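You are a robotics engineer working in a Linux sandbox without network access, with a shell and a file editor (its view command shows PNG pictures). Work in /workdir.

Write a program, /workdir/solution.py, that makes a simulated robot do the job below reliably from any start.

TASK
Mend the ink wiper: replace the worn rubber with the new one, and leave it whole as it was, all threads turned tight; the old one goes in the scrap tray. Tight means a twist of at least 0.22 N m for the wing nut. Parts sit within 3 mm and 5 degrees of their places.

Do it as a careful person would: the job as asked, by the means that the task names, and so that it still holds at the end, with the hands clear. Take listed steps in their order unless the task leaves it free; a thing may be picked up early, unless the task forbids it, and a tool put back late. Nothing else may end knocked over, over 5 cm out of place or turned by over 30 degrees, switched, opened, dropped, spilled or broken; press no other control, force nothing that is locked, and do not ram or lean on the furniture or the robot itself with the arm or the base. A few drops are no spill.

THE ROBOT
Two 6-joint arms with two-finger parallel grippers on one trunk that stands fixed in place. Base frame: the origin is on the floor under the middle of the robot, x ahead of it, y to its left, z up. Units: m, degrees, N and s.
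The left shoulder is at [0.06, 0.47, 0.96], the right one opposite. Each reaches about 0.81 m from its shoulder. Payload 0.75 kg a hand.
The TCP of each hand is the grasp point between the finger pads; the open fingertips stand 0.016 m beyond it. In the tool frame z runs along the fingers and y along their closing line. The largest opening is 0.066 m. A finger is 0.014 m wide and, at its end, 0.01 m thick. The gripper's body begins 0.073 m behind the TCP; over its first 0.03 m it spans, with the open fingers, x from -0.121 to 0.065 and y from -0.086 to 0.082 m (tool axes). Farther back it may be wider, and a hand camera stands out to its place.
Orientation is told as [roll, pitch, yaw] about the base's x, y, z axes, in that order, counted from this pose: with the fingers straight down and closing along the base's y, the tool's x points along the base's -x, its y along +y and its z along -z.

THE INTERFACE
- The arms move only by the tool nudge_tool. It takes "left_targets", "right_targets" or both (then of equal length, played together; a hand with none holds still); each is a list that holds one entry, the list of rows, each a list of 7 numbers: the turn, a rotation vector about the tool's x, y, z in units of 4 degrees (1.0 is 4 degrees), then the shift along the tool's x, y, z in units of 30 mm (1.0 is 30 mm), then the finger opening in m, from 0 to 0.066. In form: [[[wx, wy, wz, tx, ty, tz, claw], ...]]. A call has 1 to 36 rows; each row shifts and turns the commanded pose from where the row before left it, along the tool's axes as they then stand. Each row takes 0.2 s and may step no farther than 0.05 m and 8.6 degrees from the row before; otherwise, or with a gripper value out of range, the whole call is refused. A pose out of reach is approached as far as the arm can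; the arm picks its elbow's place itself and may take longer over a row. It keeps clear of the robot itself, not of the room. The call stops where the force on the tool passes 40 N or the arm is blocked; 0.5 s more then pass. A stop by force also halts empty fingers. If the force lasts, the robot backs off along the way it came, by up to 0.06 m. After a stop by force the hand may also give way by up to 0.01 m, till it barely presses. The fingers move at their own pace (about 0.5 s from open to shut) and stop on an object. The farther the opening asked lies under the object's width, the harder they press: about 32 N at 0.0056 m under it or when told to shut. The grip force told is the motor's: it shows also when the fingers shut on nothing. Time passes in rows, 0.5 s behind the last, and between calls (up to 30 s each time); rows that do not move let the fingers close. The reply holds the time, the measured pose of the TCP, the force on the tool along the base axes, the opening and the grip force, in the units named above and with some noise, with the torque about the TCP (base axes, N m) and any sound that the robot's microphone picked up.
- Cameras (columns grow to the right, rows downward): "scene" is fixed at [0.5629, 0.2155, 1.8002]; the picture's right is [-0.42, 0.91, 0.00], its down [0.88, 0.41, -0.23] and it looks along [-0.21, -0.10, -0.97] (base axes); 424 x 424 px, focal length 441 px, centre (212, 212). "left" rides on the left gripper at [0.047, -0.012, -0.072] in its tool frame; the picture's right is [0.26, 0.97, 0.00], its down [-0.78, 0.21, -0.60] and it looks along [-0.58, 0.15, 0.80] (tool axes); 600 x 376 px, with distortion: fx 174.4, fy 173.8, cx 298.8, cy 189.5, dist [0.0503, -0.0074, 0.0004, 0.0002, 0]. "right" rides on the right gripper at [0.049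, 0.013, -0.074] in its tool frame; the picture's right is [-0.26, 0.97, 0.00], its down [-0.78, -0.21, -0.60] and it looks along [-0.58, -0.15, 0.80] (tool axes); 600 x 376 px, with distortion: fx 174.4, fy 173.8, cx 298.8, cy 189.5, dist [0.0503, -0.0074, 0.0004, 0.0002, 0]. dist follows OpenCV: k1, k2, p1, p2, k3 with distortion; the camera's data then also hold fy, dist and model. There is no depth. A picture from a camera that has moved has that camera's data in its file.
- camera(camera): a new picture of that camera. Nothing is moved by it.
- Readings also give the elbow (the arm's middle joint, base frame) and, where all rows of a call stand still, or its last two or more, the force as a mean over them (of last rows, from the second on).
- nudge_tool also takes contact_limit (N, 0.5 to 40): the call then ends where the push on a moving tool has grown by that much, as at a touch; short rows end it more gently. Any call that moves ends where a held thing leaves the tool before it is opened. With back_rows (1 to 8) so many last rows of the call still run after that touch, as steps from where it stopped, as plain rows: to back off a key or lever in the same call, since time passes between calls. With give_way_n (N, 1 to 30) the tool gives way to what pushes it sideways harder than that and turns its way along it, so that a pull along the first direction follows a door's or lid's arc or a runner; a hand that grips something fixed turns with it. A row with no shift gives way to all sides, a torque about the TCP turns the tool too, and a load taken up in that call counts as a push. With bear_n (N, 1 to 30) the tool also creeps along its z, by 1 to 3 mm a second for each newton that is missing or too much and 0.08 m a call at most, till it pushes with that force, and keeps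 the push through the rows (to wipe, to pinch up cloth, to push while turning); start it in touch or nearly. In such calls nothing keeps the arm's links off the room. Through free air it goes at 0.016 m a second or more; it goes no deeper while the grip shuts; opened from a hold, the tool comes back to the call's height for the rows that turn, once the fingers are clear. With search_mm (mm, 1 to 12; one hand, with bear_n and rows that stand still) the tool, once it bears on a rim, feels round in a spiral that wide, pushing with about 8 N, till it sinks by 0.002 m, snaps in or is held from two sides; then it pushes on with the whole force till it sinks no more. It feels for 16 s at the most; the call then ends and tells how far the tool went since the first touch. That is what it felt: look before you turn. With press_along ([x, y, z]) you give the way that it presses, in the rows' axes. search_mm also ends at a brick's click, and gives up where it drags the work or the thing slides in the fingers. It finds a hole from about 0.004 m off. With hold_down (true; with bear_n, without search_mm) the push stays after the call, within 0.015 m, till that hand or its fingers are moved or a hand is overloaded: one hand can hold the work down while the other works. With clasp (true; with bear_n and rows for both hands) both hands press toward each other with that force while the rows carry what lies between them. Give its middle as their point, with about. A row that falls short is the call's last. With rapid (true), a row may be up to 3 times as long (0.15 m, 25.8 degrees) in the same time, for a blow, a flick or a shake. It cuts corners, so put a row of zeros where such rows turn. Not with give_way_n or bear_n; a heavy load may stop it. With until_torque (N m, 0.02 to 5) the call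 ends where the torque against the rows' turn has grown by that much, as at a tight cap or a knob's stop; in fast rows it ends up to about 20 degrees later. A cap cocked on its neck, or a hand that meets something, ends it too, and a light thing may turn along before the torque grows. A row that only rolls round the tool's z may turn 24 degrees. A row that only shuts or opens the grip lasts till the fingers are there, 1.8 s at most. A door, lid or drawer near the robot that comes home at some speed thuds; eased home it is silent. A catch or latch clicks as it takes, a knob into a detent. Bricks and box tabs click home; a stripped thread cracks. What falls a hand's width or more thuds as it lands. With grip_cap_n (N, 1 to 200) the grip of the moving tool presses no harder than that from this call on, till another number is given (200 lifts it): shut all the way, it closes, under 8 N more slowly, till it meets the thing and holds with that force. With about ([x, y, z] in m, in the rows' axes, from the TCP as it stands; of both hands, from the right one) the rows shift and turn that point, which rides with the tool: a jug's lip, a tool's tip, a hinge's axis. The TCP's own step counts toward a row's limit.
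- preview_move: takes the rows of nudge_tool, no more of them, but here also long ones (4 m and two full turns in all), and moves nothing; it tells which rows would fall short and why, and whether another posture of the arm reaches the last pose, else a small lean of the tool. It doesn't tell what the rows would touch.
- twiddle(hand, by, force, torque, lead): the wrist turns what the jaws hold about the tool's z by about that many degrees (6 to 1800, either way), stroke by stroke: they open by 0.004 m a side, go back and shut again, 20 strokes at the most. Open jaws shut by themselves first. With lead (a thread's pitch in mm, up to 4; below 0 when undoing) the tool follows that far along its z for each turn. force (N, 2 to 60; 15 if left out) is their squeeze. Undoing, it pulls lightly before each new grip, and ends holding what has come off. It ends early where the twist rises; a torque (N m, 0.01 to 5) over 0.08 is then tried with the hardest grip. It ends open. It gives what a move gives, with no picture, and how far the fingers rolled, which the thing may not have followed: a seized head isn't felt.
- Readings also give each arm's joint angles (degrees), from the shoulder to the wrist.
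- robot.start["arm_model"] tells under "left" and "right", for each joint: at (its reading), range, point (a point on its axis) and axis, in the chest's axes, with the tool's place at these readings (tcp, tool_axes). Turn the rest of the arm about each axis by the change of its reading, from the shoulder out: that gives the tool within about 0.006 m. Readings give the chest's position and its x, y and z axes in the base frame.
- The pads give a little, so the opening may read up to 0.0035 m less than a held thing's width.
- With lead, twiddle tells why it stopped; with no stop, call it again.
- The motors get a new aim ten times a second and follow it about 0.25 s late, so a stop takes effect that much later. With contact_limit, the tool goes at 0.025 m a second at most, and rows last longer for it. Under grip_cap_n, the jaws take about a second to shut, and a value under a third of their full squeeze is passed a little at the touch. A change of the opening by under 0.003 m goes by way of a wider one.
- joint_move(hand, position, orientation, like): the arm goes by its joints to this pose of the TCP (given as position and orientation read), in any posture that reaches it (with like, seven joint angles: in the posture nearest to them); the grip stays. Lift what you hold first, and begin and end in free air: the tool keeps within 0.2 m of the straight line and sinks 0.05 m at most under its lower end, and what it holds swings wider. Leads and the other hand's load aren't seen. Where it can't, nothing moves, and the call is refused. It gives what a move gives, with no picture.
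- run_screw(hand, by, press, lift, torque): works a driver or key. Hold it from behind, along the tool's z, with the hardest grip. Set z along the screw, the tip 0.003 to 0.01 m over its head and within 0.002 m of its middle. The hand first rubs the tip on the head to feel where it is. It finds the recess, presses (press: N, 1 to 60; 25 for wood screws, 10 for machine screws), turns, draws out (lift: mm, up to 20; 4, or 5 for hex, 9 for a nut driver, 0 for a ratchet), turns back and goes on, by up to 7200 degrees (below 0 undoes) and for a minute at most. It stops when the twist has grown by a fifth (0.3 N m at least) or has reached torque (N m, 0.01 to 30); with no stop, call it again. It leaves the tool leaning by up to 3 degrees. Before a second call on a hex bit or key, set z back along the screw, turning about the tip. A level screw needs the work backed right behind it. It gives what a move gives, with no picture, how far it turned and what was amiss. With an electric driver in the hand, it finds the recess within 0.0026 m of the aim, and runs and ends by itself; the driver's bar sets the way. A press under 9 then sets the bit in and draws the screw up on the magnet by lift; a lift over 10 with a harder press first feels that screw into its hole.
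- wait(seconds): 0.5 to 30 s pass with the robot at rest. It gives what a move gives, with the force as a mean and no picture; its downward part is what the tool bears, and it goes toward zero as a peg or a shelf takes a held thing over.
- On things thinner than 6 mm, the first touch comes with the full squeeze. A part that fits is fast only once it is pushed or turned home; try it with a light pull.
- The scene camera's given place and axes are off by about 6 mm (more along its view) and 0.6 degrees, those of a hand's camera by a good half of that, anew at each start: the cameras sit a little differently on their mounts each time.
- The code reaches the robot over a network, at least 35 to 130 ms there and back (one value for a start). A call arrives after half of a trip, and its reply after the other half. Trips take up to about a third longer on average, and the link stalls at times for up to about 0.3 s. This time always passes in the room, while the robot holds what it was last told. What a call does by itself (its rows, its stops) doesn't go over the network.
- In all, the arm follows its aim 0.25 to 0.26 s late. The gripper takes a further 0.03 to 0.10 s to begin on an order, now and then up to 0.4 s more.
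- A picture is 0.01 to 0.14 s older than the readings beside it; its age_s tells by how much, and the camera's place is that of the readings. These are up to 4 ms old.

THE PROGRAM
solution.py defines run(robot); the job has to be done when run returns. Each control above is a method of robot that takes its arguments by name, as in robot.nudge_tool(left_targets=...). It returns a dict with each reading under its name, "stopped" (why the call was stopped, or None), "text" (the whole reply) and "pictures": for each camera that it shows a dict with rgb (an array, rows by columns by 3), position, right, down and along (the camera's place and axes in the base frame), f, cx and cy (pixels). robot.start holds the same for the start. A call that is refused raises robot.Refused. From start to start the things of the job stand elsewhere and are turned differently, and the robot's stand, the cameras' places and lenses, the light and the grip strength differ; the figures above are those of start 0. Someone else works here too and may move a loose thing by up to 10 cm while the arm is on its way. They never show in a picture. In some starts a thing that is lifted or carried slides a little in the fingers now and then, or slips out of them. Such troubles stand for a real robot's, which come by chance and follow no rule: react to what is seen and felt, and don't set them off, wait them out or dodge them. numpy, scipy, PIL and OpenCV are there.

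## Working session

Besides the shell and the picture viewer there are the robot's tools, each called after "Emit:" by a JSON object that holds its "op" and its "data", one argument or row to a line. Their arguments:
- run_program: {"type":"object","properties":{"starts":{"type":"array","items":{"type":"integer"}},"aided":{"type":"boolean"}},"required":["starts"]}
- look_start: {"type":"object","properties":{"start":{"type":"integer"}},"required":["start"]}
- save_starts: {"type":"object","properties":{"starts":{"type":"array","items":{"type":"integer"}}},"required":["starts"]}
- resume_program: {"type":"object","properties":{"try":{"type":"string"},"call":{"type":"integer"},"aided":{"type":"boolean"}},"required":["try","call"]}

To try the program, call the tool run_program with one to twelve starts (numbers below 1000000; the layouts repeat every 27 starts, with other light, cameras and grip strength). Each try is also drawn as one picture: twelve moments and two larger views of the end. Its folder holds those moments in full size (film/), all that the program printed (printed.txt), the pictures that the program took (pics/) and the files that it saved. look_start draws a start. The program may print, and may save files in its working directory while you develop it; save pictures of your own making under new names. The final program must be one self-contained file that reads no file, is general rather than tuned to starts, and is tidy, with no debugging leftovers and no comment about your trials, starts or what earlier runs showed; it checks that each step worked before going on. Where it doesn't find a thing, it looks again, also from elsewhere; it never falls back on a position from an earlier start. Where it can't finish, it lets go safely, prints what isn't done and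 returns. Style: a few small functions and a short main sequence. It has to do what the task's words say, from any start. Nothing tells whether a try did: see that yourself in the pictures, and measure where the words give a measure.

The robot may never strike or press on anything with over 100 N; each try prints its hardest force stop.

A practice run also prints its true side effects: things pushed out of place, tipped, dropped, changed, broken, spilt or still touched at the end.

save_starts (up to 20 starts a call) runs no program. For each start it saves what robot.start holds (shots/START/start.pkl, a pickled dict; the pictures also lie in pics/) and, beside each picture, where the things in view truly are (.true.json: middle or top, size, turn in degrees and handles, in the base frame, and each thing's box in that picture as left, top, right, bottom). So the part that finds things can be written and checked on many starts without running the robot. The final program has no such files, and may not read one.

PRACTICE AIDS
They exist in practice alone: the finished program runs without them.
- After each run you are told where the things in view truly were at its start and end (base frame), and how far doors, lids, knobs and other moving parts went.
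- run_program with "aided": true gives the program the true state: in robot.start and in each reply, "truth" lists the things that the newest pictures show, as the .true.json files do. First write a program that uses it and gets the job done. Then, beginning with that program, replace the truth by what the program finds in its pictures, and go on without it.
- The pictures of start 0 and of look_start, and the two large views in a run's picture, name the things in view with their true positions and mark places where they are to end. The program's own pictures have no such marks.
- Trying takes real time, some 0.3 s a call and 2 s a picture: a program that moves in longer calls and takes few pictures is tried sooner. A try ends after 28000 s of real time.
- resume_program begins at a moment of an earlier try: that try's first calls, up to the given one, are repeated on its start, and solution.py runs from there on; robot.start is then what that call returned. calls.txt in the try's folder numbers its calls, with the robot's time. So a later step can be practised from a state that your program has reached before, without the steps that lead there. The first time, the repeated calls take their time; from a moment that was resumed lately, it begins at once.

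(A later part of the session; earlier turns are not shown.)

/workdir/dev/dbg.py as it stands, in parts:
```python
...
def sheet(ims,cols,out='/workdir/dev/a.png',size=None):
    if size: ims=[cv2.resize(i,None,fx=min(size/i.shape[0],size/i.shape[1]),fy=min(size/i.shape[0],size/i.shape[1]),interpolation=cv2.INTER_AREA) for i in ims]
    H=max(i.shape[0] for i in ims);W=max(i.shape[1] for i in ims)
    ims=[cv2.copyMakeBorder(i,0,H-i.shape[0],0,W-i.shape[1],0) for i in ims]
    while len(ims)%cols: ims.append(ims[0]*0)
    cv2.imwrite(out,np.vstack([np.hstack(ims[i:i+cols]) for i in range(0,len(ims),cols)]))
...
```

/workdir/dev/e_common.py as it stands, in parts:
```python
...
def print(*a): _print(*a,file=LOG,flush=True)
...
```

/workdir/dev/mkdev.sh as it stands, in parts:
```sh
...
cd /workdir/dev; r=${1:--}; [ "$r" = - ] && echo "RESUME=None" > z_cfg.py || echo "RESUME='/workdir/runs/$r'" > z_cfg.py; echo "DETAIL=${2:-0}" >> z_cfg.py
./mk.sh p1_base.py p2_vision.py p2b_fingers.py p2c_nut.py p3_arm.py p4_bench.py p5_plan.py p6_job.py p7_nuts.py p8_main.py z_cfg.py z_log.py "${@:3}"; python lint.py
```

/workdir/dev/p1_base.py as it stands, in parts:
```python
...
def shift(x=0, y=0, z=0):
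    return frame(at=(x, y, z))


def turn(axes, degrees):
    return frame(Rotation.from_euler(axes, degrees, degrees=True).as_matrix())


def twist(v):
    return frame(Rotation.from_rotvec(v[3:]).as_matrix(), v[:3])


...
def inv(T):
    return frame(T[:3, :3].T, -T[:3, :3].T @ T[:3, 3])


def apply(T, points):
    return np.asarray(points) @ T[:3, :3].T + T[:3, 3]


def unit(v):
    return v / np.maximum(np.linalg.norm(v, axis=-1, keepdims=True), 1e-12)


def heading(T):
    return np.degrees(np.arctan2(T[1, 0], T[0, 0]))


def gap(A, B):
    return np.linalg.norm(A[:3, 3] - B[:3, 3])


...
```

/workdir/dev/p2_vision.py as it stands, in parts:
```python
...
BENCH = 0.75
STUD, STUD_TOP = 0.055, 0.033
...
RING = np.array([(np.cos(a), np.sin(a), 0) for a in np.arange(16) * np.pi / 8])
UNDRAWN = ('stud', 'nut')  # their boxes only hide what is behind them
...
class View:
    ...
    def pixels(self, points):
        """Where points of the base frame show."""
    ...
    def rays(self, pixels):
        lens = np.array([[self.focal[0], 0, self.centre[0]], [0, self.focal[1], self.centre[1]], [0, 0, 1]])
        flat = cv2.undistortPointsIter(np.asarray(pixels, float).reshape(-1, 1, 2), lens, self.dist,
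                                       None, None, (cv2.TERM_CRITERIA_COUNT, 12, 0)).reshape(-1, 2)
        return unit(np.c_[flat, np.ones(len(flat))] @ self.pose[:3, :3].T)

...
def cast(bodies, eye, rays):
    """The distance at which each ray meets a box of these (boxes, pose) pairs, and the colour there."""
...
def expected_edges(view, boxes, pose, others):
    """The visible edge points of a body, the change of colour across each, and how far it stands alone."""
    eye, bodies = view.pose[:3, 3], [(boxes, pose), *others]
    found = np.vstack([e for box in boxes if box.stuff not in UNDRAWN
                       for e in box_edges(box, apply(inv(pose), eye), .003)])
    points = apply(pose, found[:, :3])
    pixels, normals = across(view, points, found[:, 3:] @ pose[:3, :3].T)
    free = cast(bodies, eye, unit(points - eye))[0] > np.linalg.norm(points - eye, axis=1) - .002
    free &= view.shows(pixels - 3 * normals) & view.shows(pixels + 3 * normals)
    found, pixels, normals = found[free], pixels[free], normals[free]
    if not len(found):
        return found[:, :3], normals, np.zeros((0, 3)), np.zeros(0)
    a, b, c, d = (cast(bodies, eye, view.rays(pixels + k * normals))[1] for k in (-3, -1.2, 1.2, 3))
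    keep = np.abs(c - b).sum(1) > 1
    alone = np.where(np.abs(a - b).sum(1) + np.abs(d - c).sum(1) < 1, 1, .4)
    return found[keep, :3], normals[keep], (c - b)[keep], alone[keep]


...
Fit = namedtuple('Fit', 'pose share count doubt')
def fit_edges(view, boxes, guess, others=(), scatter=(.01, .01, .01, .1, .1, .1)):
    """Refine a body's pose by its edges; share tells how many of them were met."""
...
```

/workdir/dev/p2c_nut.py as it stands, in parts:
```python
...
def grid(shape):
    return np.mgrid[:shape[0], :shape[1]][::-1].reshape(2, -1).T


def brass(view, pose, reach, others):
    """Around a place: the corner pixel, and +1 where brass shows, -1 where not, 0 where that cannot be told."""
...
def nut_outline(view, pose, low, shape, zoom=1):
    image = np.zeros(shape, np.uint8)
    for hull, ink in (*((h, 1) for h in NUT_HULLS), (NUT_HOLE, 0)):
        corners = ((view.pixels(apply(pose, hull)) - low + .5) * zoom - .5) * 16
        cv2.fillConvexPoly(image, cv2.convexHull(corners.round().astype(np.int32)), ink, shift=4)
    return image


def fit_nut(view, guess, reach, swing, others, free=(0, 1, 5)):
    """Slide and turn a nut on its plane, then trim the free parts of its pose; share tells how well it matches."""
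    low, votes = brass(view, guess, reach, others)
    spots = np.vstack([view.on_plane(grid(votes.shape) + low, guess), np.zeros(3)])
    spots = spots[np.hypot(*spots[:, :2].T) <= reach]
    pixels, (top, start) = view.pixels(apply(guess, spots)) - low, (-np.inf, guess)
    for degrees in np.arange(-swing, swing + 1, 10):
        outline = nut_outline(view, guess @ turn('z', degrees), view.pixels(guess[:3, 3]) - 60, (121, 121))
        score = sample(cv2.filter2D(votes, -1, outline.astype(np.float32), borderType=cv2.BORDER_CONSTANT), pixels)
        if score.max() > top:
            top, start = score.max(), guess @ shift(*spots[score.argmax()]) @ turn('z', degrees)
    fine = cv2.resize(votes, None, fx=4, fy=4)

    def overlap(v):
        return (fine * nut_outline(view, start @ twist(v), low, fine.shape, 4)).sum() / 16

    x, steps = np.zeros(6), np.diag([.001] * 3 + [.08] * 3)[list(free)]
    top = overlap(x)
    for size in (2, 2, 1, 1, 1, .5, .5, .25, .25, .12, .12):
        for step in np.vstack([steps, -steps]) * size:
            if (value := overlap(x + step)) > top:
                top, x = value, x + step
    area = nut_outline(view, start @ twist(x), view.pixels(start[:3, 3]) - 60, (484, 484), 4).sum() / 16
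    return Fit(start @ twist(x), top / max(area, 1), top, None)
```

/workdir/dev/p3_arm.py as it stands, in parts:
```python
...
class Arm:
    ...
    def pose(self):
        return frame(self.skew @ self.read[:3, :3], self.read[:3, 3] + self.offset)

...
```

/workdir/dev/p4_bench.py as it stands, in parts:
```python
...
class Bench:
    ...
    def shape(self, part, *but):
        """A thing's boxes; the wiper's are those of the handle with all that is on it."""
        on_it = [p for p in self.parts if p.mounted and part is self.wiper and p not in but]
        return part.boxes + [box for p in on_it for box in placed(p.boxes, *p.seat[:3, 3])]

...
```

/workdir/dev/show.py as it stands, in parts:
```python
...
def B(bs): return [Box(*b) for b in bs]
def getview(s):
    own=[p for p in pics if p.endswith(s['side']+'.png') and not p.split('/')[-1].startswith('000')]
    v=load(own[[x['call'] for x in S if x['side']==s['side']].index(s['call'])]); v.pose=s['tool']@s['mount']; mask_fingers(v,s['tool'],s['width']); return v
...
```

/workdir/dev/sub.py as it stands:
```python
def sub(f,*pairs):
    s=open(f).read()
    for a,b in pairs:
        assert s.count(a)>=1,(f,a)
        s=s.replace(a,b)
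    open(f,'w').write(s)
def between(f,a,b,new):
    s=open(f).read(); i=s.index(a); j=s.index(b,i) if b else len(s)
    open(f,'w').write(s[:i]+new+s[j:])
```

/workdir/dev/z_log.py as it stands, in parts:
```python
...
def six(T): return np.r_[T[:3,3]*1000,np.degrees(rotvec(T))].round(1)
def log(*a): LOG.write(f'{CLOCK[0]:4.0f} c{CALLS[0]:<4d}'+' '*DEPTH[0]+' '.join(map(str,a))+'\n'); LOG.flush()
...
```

View /workdir/dev/a.png

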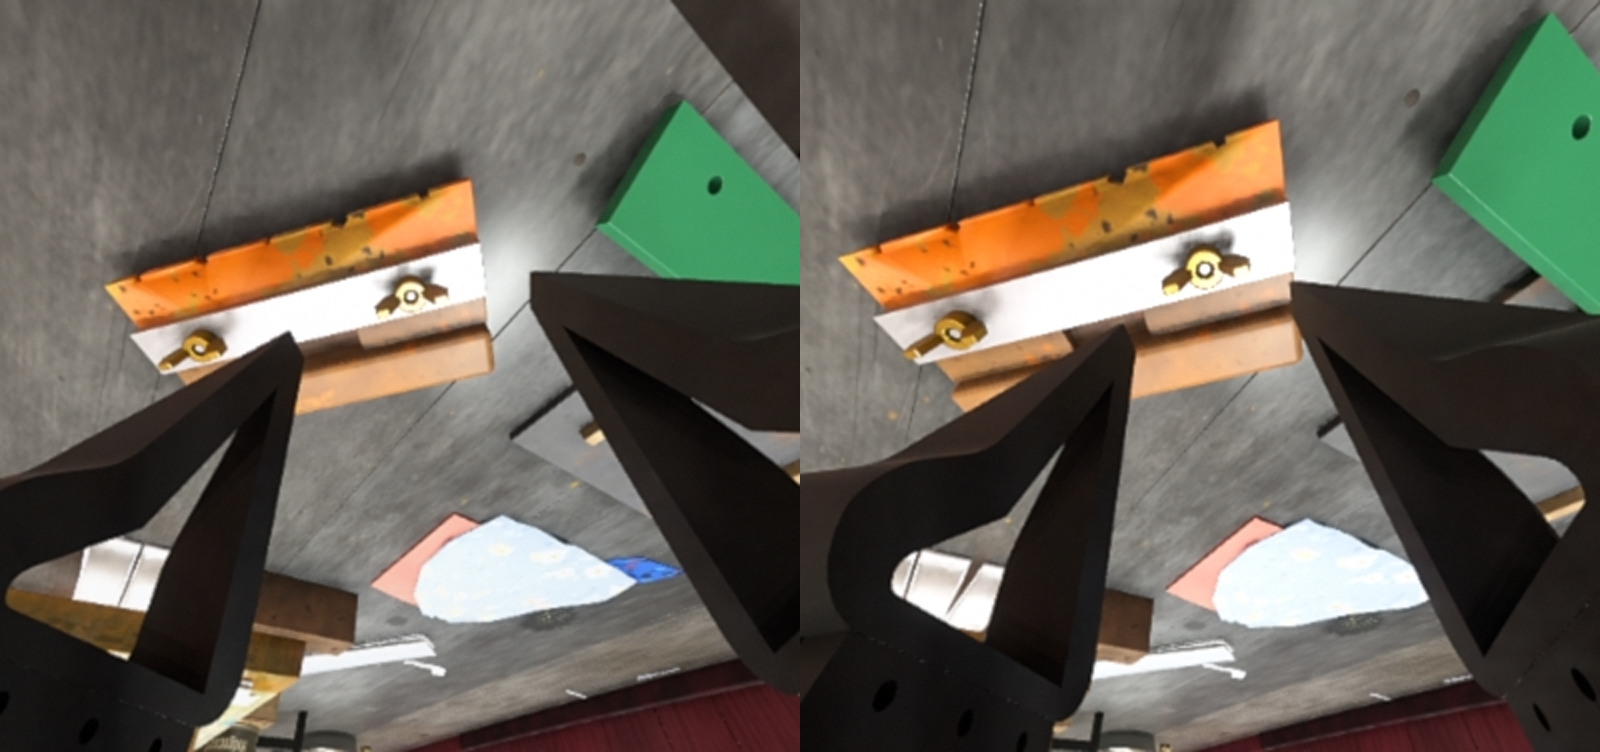

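```bash
cd /workdir/dev; cat > an32.py <<'E'
import sys; runs=sys.argv[1:]
ims2=[]
for spec in runs:
    run,c=spec.split(':'); sys.argv=['x',run]; exec(open('show.py').read())
    s=[x for x in S if x['call']==int(c)][0]; v=getview(s); kind,name,boxes,guess,others,vp=s['fits'][-1]; v.pose=vp
    others=[(B(b),p) for b,p in others]
    low,votes=brass(v,guess,.004,others); h,w=votes.shape; k=300/max(h,w)
    a=cv2.resize(v.rgb[low[1]:low[1]+h,low[0]:low[0]+w,::-1].astype(np.uint8),None,fx=k,fy=k,interpolation=cv2.INTER_CUBIC); b=cv2.cvtColor(cv2.resize(((votes+1)*127).astype(np.uint8),None,fx=k,fy=k),cv2.COLOR_GRAY2BGR)
    o=nut_outline(v,guess,low,a.shape[:2],k); cv2.drawContours(b,cv2.findContours(o,1,1)[0],-1,(0,255,0),1); ims2.append(np.vstack([a,b]))
sheet(ims2,len(ims2))
E
grep -h "regard" ../runs/019*/log.txt ../runs/018*/log.txt| cut -c1-150; python an32.py 019_start0:170 019_start21:186 019_start0:190
```

```text
  43 c29   regard [ 0.4 -0.4 -0.4 -0.1  0.   0.1] s0.92 n116 k3 d[0.54, 0.13, 0.25] rel [ 0.9  0.1  9.3 -0.5  0.3  0.2] true 
 228 c170  regard [ 0.  0. -0.  0.  0.  0.] s0.05 n41 k1 rel [-52.1   2.3  50.9   0.8   0.4 153.4] true [-53.5   1.   61.  151. ]t9 [54.8 -0.5 35.   0
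  43 c30   regard [-1.4 -0.1 -1.4  0.3  0.7 -0.3] s0.96 n112 k3 d[0.52, 0.12, 0.23] rel [-0.6 -0.7 10.1 -0.5 -0.6 -0.6] true 
 251 c186  regard [0. 0. 0. 0. 0. 0.] s0.05 n50 k1 rel [-54.4   0.3  49.6   0.8   1.2 166.5] true [-54.8  -0.2  57.  168. ]t1 [55.3 -0.4 35.   0. ]t0
 230 c194  regard [ 0. -0. -0.  0.  0.  0.] s0.25 n235 k1 rel [-54.9   0.1  47.2  -0.4   0.4 167.7] true [-53.4   1.3  57.  169. ]t1 [55.5  0.9 35.   
  55 c41   regard [ 0.4  0.   0.  -0.  -0.   0.1] s0.93 n103 k3 d[0.7, 0.14, 0.26] rel [ 0.6 -0.5 11.8  0.2 -0.1  0.1] true 
 320 c259  regard [0. 0. 0. 0. 0. 0.] s0.17 n142 k1 rel [-53.    1.2  48.3   1.5   0.4 161.2] true [-52.3   2.1  57.  159. ]t6 [54.3 -0.6 35.   0. ]t0
 219 c174  regard [-0.  0.  0.  0.  0.  0.] s0.16 n133 k1 rel [-52.9   3.   49.   -0.3  -0.6 156.3] true [-52.3   1.8  59.  158. ]t7 [54.6  0.8 35.   
```

View /workdir/dev/a.png

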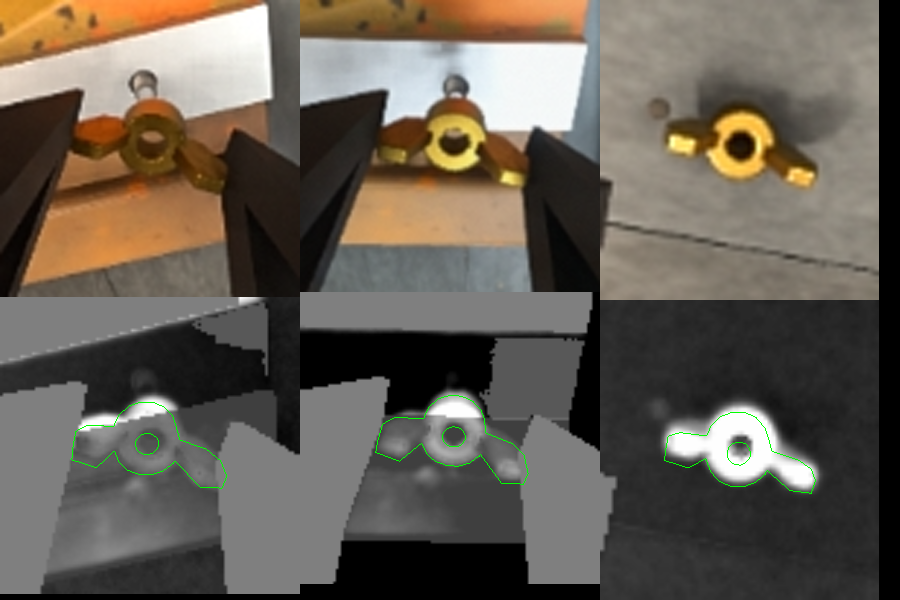

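```bash
cd /workdir/dev; cat > an33.py <<'E'
exec(open('dbg.py').read())
crops=[]
def add(rgb): 
    k=200/max(rgb.shape[:2]); r,g,b=np.moveaxis(cv2.GaussianBlur(rgb,(0,0),.5),-1,0); f=np.log((np.minimum(r,g)+10)/(b+10))
    crops.append(np.vstack([cv2.resize(rgb[:,:,::-1].astype(np.uint8),(200,200),interpolation=cv2.INTER_CUBIC),cv2.applyColorMap(cv2.resize(np.clip((f+.2)/1.6*255,0,255).astype(np.uint8),(200,200)),cv2.COLORMAP_JET)]))
add(cv2.imread('../runs/021_start12/pics/017_right.png')[100:170,268:338,::-1].astype(np.float32))
for run in sorted(glob.glob('../runs/01[789]*/shots.pkl')):
    sys.argv=['x',run.split('/')[2]]; exec(open('show.py').read())
    c=[s for s in S if s['fits'] and s['fits'][-1][0]=='regard' and s['fits'][-1][1]=='wing nut']
    d=[s for s in S if .03<s['width']<.05 and s['tool'][2,3]<.81]
    for s in c[:1]+d[1:2]:
        v=getview(s); u=v.pixels(apply(s['tool'],(0,0,.012))).astype(int); add(v.rgb[u[1]-45:u[1]+45,u[0]-45:u[0]+45])
sheet(crops[:16],8)
E
python an33.py
```

```text
Traceback (most recent call last):
  File "/workdir/dev/an33.py", line 8, in <module>
    sys.argv=['x',run.split('/')[2]]; exec(open('show.py').read())
                                      ~~~~^^^^^^^^^^^^^^^^^^^^^^^^
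  File "<string>", line 2, in <module>
EOFError: Ran out of input
```

View /workdir/dev/a.png

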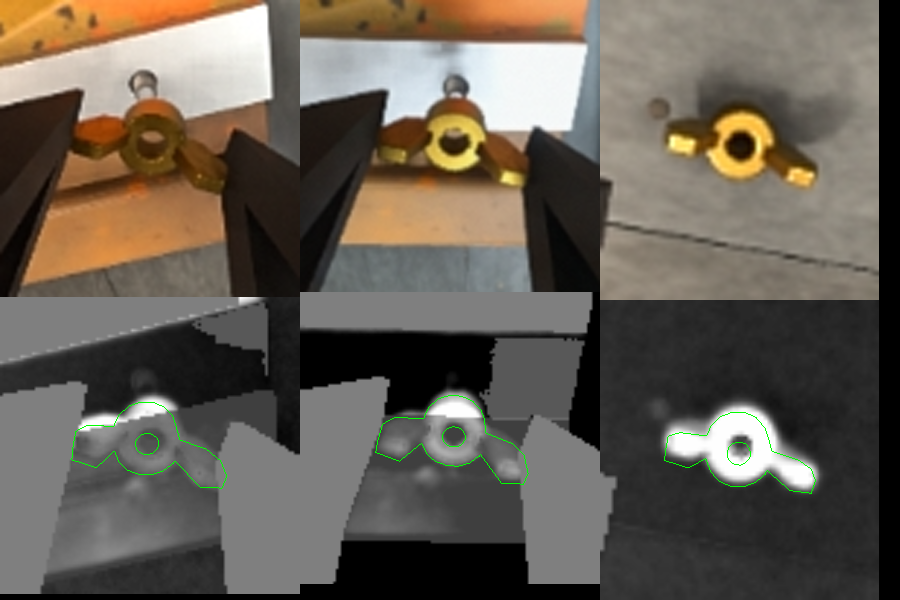

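```bash
cd /workdir/dev; find ../runs -name shots.pkl -size -1k -delete; python an33.py
```

```text
(no output)
```

View /workdir/dev/a.png

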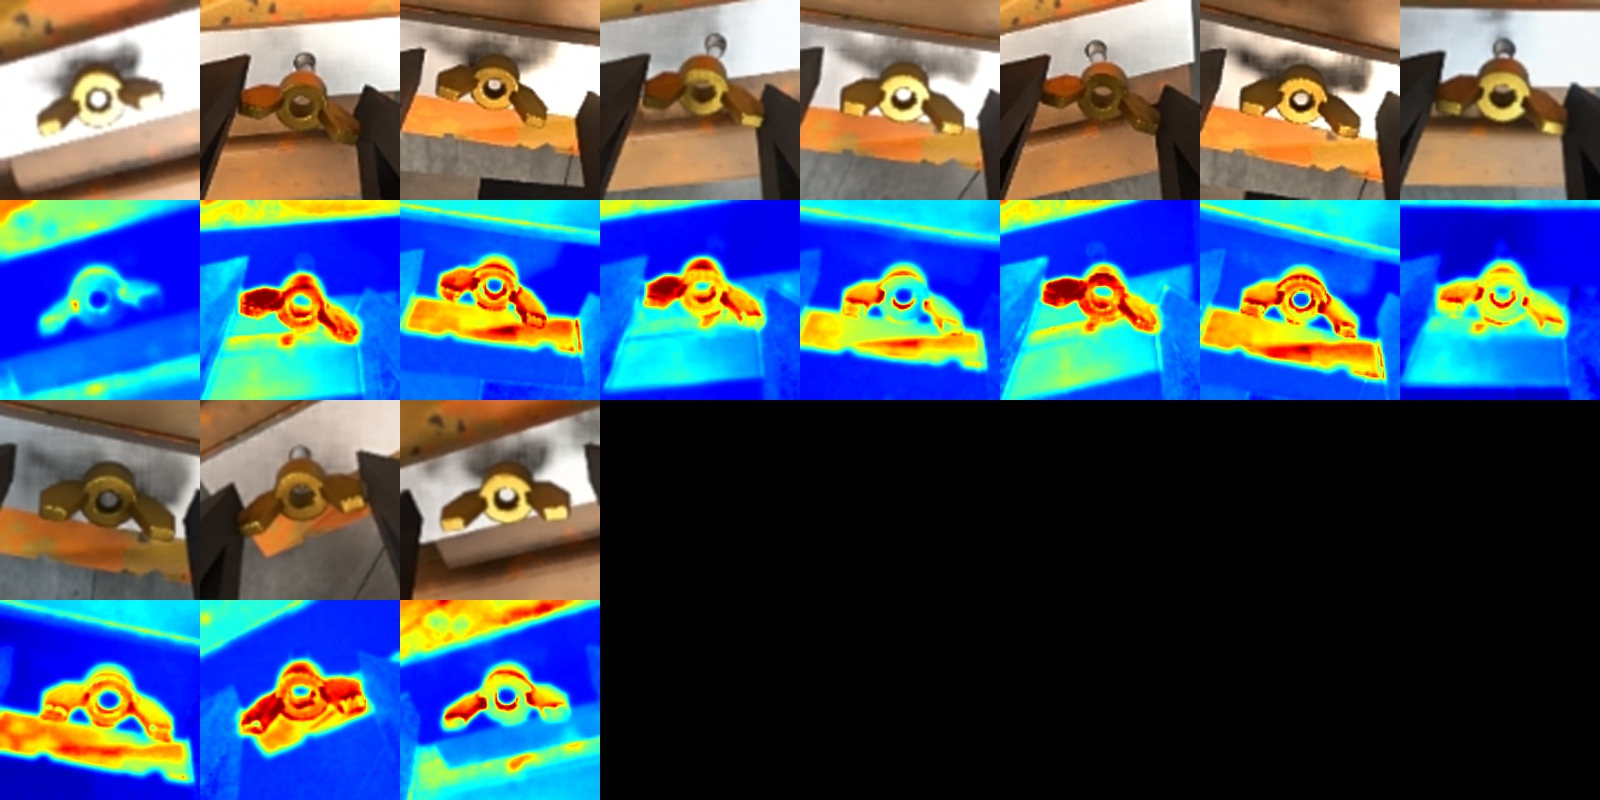

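```bash
cd /workdir/dev; cp p2c_nut.py old/p2c_nut_b.py; python - <<'E'
from sub import *
between('p2c_nut.py',"    r, g, b = np.moveaxis(view.rgb[window], -1, 0)","\n\ndef nut_outline","""    r, g, b = np.moveaxis(view.rgb[window], -1, 0)
    yellow, clear = np.log((np.minimum(r, g) + 10) / (b + 10)), view.clear[window] > 0
    behind = cast(others, view.pose[:3, 3], view.rays(grid(r.shape) + low))[1].reshape(*r.shape, 3)
    wood, orange = (cv2.dilate(1. * (behind[..., 0] > k * behind[..., 2]), np.ones((5, 5))) > 0 for k in (1.5, 4))
    votes = np.zeros(r.shape, np.float32)
    for region, usual in ((clear & ~wood, .05), (clear & wood & ~orange, .45)):
        ground = np.percentile(yellow[region], 40) if region.sum() > 200 else usual
        votes[region] = np.clip((yellow[region] - ground) / .22 - 1, np.where(g[region] > 245, -.3, -1), 1)
    return low, votes
""")
E
cat > an34.py <<'E'
import sys
out=[]
for run in sorted(__import__('glob').glob('../runs/01[89]*/shots.pkl')):
    sys.argv=['x',run.split('/')[2]]; exec(open('show.py').read()); newb=brass; exec(open('old/p2c_nut_b.py').read()); oldb=brass
    for s in S:
        if not s['fits'] or not s['truth']: continue
        kind,name,boxes,guess,others,vp=s['fits'][0]
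        if name!='wiper' or not s['found'] or s['tool'][2,3]>.85: continue
        v=getview(s); W=s['found'][0][1]; v.pose=vp; w=[t for t in s['truth'] if t['name']=='wiper handle']
        if not w: continue
        w=w[0]; Wt=shift(*w['centre'][:2],BENCH)@turn('z',w['yaw'])@shift(y=-.02375)
        for t in s['truth']:
            if t['name']!='wing nut': continue
            rel=inv(Wt)@shift(*t['centre'])@turn('z',t['yaw'])@shift(z=-.009)
            if abs(rel[0,3]+STUD)>.004 or rel[2,3]>.033 or gap(W@rel,s['tool'])>.08: continue
            g=W@shift(-STUD,0,rel[2,3])@turn('z',heading(rel)); oth=[([b for b in B(boxes) if not (b.stuff=='nut' and b.low[0]<0)],W)]; row=[]
            for brass in (oldb,newb):
                f=fit_nut(v,g,0,90,oth,free=(2,5)); e=six(inv(g)@f.pose); f2=fit_nut(v,g,.003,20,oth); e2=six(inv(g)@f2.pose); row+=[f.share,e[2],(e[5]+90)%180-90,*e2[:2]]
            out.append(row)
out=np.array(out); print(len(out)); print('mean',out.mean(0)); print('std ',out.std(0)); print('min ',out.min(0)); print('max ',out.max(0))
E
python an34.py; python an32.py 019_start0:170 019_start21:186 019_start0:190 019_start8:194 018_start0:174 2>&1 | tail -1; grep -l "c174  regard" ../runs/*/log.txt; grep -l "c194  regard" ../runs/*/log.txt
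```

```text
50
mean [ 0.56 -0.24 -1.02 -0.03  0.01  0.77 -1.05 -0.62 -0.07  0.06]
std  [0.12 0.62 1.12 0.41 0.24 0.1  0.87 1.21 0.52 0.57]
min  [ 0.36 -1.12 -3.44 -1.23 -0.64  0.58 -2.38 -2.84 -0.87 -1.06]
max  [0.8  1.5  1.7  0.63 0.35 0.92 1.12 2.84 0.85 0.83]
IndexError: list index out of range
../runs/018_start3/log.txt
../runs/019_start8/log.txt
```

```bash
cd /workdir/dev; cat > an35.py <<'E'
import sys,pickle
D=[]
for run in sorted(__import__('glob').glob('../runs/01[89]*/shots.pkl')):
    sys.argv=['x',run.split('/')[2]]; exec(open('show.py').read())
    for s in S:
        if not s['fits'] or not s['truth']: continue
        kind,name,boxes,guess,others,vp=s['fits'][0]
        if name!='wiper' or not s['found'] or s['tool'][2,3]>.85: continue
        v=getview(s); W=s['found'][0][1]; v.pose=vp; w=[t for t in s['truth'] if t['name']=='wiper handle']
        if not w: continue
        w=w[0]; Wt=shift(*w['centre'][:2],BENCH)@turn('z',w['yaw'])@shift(y=-.02375)
        for t in s['truth']:
            if t['name']!='wing nut': continue
            rel=inv(Wt)@shift(*t['centre'])@turn('z',t['yaw'])@shift(z=-.009)
            if abs(rel[0,3]+STUD)>.004 or rel[2,3]>.033 or gap(W@rel,s['tool'])>.08: continue
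            D.append((v,W@shift(-STUD,0,rel[2,3])@turn('z',heading(rel)),[([b for b in B(boxes) if not (b.stuff=='nut' and b.low[0]<0)],W)]))
def make(frac,soft,c):
  def brass(view, pose, reach, others):
    around = view.pixels(apply(pose, np.vstack([RING * (reach + .024) + (0, 0, z) for z in (-.004, .028)])))
    low = np.clip(around.min(0), 0, np.subtract(view.clear.shape[::-1], 8)).astype(int)
    high = np.clip(around.max(0), low + 8, view.clear.shape[::-1]).astype(int)
    window = np.s_[low[1]:high[1], low[0]:high[0]]
    r, g, b = np.moveaxis(view.rgb[window], -1, 0)
    yellow, clear = np.log((np.minimum(r, g) + c) / (b + c)), view.clear[window] > 0
    behind = cast(others, view.pose[:3, 3], view.rays(grid(r.shape) + low))[1].reshape(*r.shape, 3)
    wood, orange = (cv2.dilate(1. * (behind[..., 0] > k * behind[..., 2]), np.ones((5, 5))) > 0 for k in (1.5, 4))
    votes = np.zeros(r.shape, np.float32)
    size=nut_outline(view,pose,view.pixels(pose[:3,3])-60,(121,121)).sum()
    level=np.sort(yellow[clear&~orange])[-int(size/2)]
    for region, usual in ((clear & ~wood, .05), (clear & wood & ~orange, .45)):
        ground = np.percentile(yellow[region], 40) if region.sum() > 200 else usual
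        m=max(level-ground,.3)
        votes[region] = np.clip(((yellow[region] - ground)/m-frac) / soft, np.where(g[region] > 245, -.3, -1), 1)
    return low, votes
  return brass
for p in ((.4,.3,10),(.5,.3,10),(.4,.5,10),(.4,.3,40),(.5,.3,40),(.5,.3,100),(.4,.3,100)):
    brass=make(*p); out=[]
    for v,g,oth in D:
        f=fit_nut(v,g,0,90,oth,free=(2,5)); e=six(inv(g)@f.pose); f2=fit_nut(v,g,.003,20,oth); e2=six(inv(g)@f2.pose); out.append([f.share,e[2],(e[5]+90)%180-90,*e2[:2]])
    out=np.array(out); print(p,'mean',out.mean(0),'std',out.std(0),'min share',out[:,0].min().round(2))
E
python an35.py
```

```text
(0.4, 0.3, 10) mean [ 0.74 -0.83 -0.84 -0.06  0.04] std [0.09 0.73 1.24 0.48 0.46] min share 0.56
(0.5, 0.3, 10) mean [ 0.68 -0.72 -0.98 -0.05  0.03] std [0.07 0.59 1.36 0.46 0.37] min share 0.54
(0.4, 0.5, 10) mean [ 0.7  -0.87 -0.86 -0.07  0.04] std [0.07 0.77 1.24 0.49 0.51] min share 0.56
(0.4, 0.3, 40) mean [ 0.76 -0.73 -0.83 -0.07  0.04] std [0.1  0.81 1.15 0.46 0.47] min share 0.57
(0.5, 0.3, 40) mean [ 0.71 -0.6  -0.94 -0.05  0.04] std [0.08 0.65 1.29 0.44 0.35] min share 0.55
(0.5, 0.3, 100) mean [ 0.65 -0.25 -1.11 -0.04  0.04] std [0.09 0.58 1.23 0.38 0.25] min share 0.46
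(0.4, 0.3, 100) mean [ 0.72 -0.46 -0.87 -0.03  0.02] std [0.1  0.72 1.16 0.42 0.36] min share 0.51
```

```bash
cd /workdir/dev; python - <<'E'
from sub import *
between('p2c_nut.py',"    r, g, b = np.moveaxis(view.rgb[window], -1, 0)","\n\ndef nut_outline","""    r, g, b = np.moveaxis(view.rgb[window], -1, 0)
    yellow = np.log((np.minimum(r, g) + 100) / (b + 100))
    behind = cast(others, view.pose[:3, 3], view.rays(grid(r.shape) + low))[1].reshape(*r.shape, 3)
    wood, orange = (cv2.dilate(1. * (behind[..., 0] > k * behind[..., 2]), np.ones((5, 5))) > 0 for k in (1.5, 4))
    plain, votes = (view.clear[window] > 0) & ~orange, np.zeros(r.shape, np.float32)
    peak = np.sort(yellow * plain, None)[-int(min(nut_area(view, pose), r.size) / 2)]
    for region, usual in ((plain & ~wood, 0), (plain & wood, .2)):
        ground = np.percentile(yellow[region], 40) if region.sum() > 200 else usual
        strength = (yellow[region] - ground) / np.clip(peak - ground, .16, .45)
        votes[region] = np.clip((strength - .5) / .3, np.where(g[region] > 245, -.3, -1), 1)
    return low, votes
""")
sub('p2c_nut.py',("""    area = nut_outline(view, start @ twist(x), view.pixels(start[:3, 3]) - 60, (484, 484), 4).sum() / 16
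    return Fit(start @ twist(x), top / max(area, 1), top, None)""","""    return Fit(start @ twist(x), top / nut_area(view, start @ twist(x)), top, None)"""),
("def fit_nut(",'''def nut_area(view, pose):
    return max(nut_outline(view, pose, view.pixels(pose[:3, 3]) - 60, (484, 484), 4).sum() / 16, 2)


def fit_nut('''))
E
python an34.py; python an32.py 019_start0:170 019_start21:186 019_start0:190 019_start8:194 018_start3:174; cat >> an32.py <<'E'
for spec in runs:
    run,c=spec.split(':'); sys.argv=['x',run]; exec(open('show.py').read())
    s=[x for x in S if x['call']==int(c)][0]; v=getview(s); kind,name,boxes,guess,others,vp=s['fits'][-1]; v.pose=vp
    f=fit_nut(v,guess,.004,20,[(B(b),p) for b,p in others]); print(spec,six(inv(guess)@f.pose),round(f.share,2))
E
python an32.py 019_start0:170 019_start21:186 019_start0:190 019_start8:194 018_start3:174
```

```text
50
mean [ 0.56 -0.24 -1.02 -0.03  0.01  0.7  -0.36 -0.98 -0.04  0.03]
std  [0.12 0.62 1.12 0.41 0.24 0.08 0.7  1.22 0.42 0.3 ]
min  [ 0.36 -1.12 -3.44 -1.23 -0.64  0.54 -1.62 -3.44 -0.85 -0.6 ]
max  [0.8  1.5  1.7  0.63 0.35 0.82 1.   2.29 0.63 0.51]
019_start0:170 [ 0.71  1.36  0.   -0.   -0.   -7.16] 0.27
019_start21:186 [0.09 0.58 0.   0.   0.   1.19] 0.6
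019_start0:190 [ 0.3   1.58  0.    0.    0.   -2.29] 0.77
019_start8:194 [-0.97 -1.19  0.   -0.   -0.    1.15] 0.3
018_start3:174 [-0.95 -0.12  0.    0.   -0.    4.03] 0.8
```

View /workdir/dev/a.png

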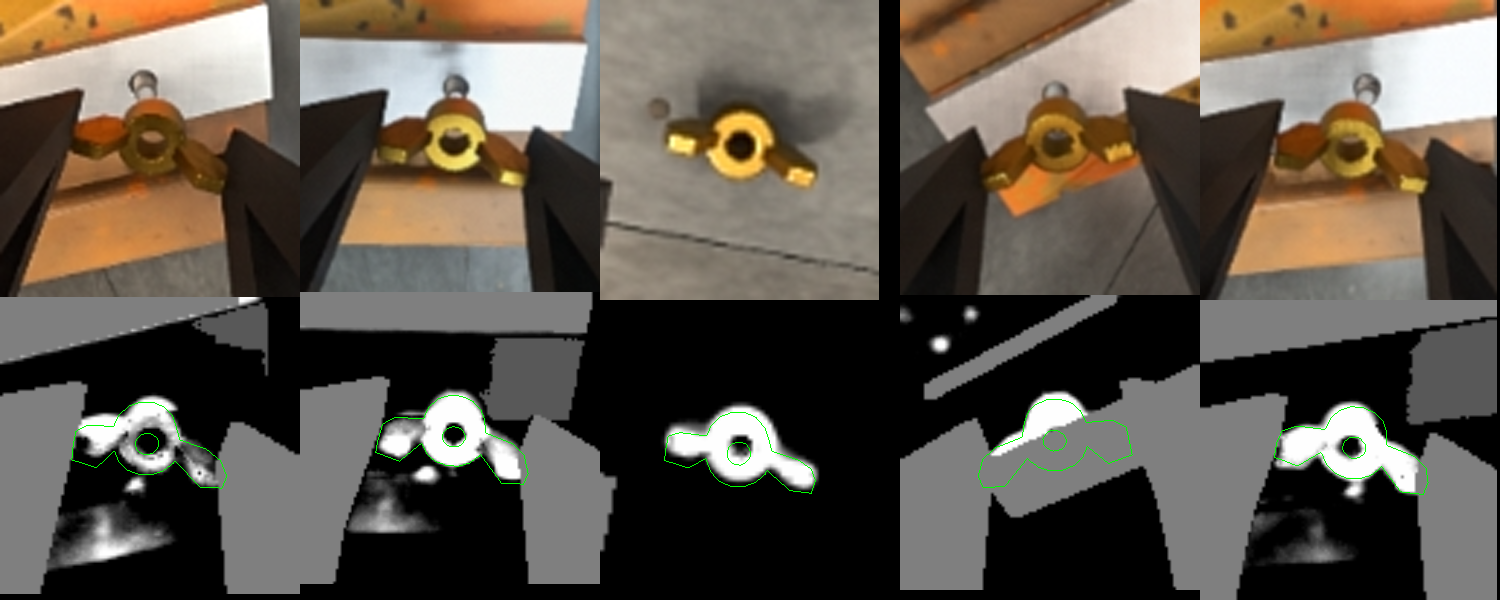

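```bash
cd /workdir/dev; grep -h "locate failed" ../runs/01[789]*/log.txt | head; python show.py 019_start0 88 50
```

```text
 282 c227  locate failed wiper s0.45 n114 k4 d[0.41, 0.52, 0.93]
```

View /workdir/dev/a.png

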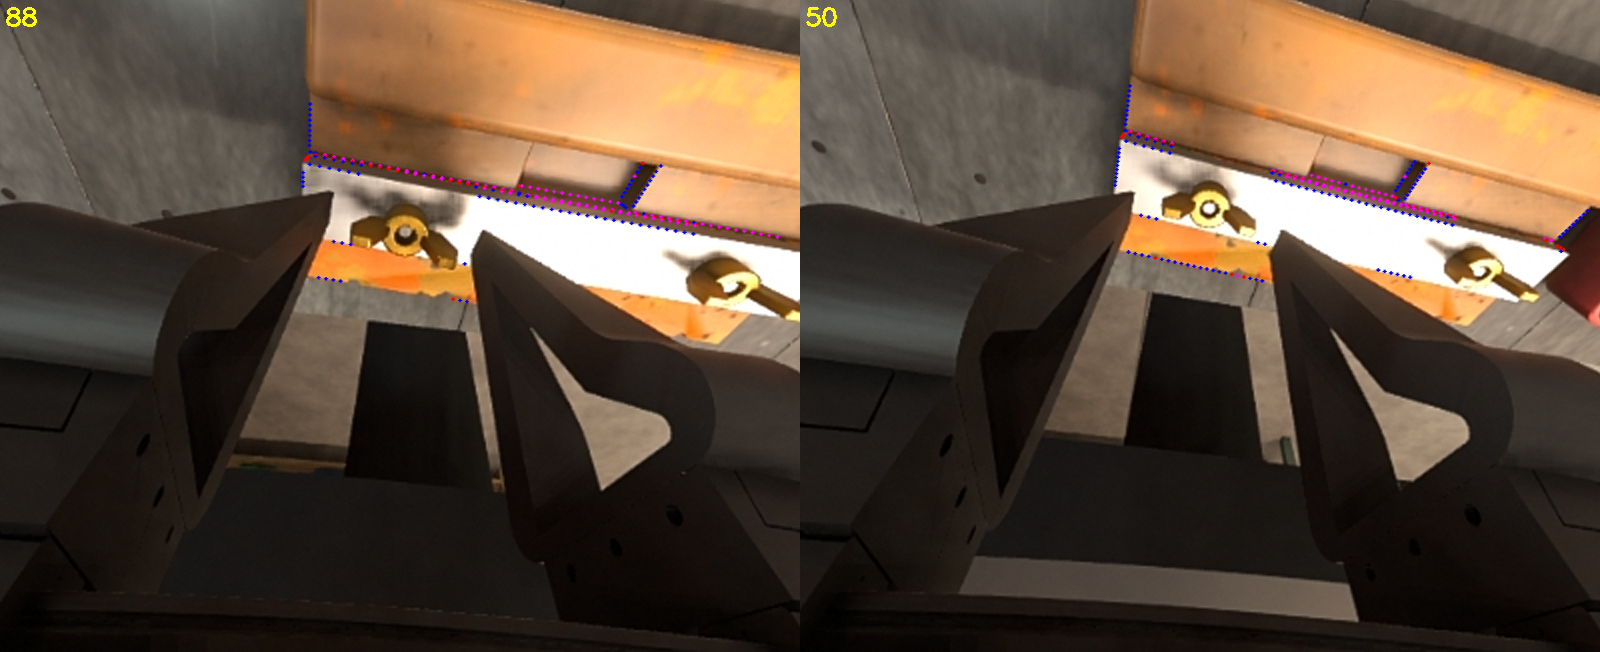

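```bash
cd /workdir/dev; cp p2_vision.py old/p2_vision_b.py; python - <<'E'
from sub import *
sub('p2_vision.py',
("""    found = np.vstack([e for box in boxes if box.stuff not in UNDRAWN
""","""    found = np.vstack([np.c_[e, np.full(len(e), box.radius)] for box in boxes if box.stuff not in UNDRAWN
"""),
("found[:, 3:] @ pose","found[:, 3:6] @ pose"),
("""    free = cast(bodies, eye, unit(points - eye))[0] > np.linalg.norm(points - eye, axis=1) - .002
""","""    distance = np.linalg.norm(points - eye, axis=1)
    free = cast(bodies, eye, unit(points - eye))[0] > distance - .002 - found[:, 6]
"""),
("""    found, pixels, normals = found[free], pixels[free], normals[free]
""","""    slack = (.5 * found[:, 6] * view.focal[0] / distance)[free, None]  # a rounded edge lies off its box's
    found, pixels, normals = found[free], pixels[free], normals[free]
"""),
("""    a, b, c, d = (cast(bodies, eye, view.rays(pixels + k * normals))[1] for k in (-3, -1.2, 1.2, 3))""",
"""    a, b, c, d = (cast(bodies, eye, view.rays(pixels + (k + np.sign(k) * slack) * normals))[1] for k in (-3, -1.2, 1.2, 3))"""))
E
cat > an36.py <<'E'
import sys
out=[]
for run in sorted(__import__('glob').glob('../runs/01[89]*/shots.pkl')):
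    sys.argv=['x',run.split('/')[2]]; exec(open('show.py').read()); new=expected_edges; g=dict(globals()); exec(open('old/p2_vision_b.py').read(),g); old=g['expected_edges']
    for s in S:
        if not s['fits'] or not s['found']: continue
        kind,name,boxes,guess,others,vp=s['fits'][0]
        if name!='wiper' or kind!='locate': continue
        v=getview(s); W=s['found'][0][1]; v.pose=vp; row=[s['tool'][2,3]<.83]
        for expected_edges in (old,new):
            f=fit_edges(v,B(boxes),W,[(B(b),p) for b,p in others]); row+=[f.share,f.count,*(f.doubt[:3]*1000)]
        out.append(row+list(six(inv(W)@f.pose)))
out=np.array(out)
for c in (0,1):
    o=out[out[:,0]==c]; print(len(o)); print('mean',o.mean(0)[1:]); print('std ',o.std(0)[1:]); print('min ',o.min(0)[1:])
E
python an36.py;  python show.py 019_start0 88 50
```

```text
29
mean [  0.93 306.72   0.2    0.21   0.41   0.93 306.07   0.17   0.21   0.4    0.02   0.02  -0.04   0.02  -0.05  -0.03]
std  [ 0.04 68.02  0.11  0.07  0.13  0.04 61.85  0.08  0.08  0.14  0.07  0.08  0.15  0.07  0.09  0.05]
min  [  0.85 202.     0.09   0.13   0.22   0.85 203.     0.1    0.13   0.22  -0.12  -0.05  -0.63  -0.04  -0.32  -0.17]
46
mean [  0.71 178.52   0.15   0.18   0.23   0.76 218.17   0.13   0.13   0.21   0.04   0.02  -0.05   0.02  -0.09   0.09]
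std  [ 0.13 41.44  0.07  0.04  0.04  0.1  22.44  0.08  0.04  0.03  0.05  0.24  0.14  0.41  0.16  0.1 ]
min  [  0.52 110.     0.1    0.1    0.18   0.59 175.     0.09   0.06   0.15  -0.01  -0.4   -0.55  -0.64  -0.44  -0.11]
```

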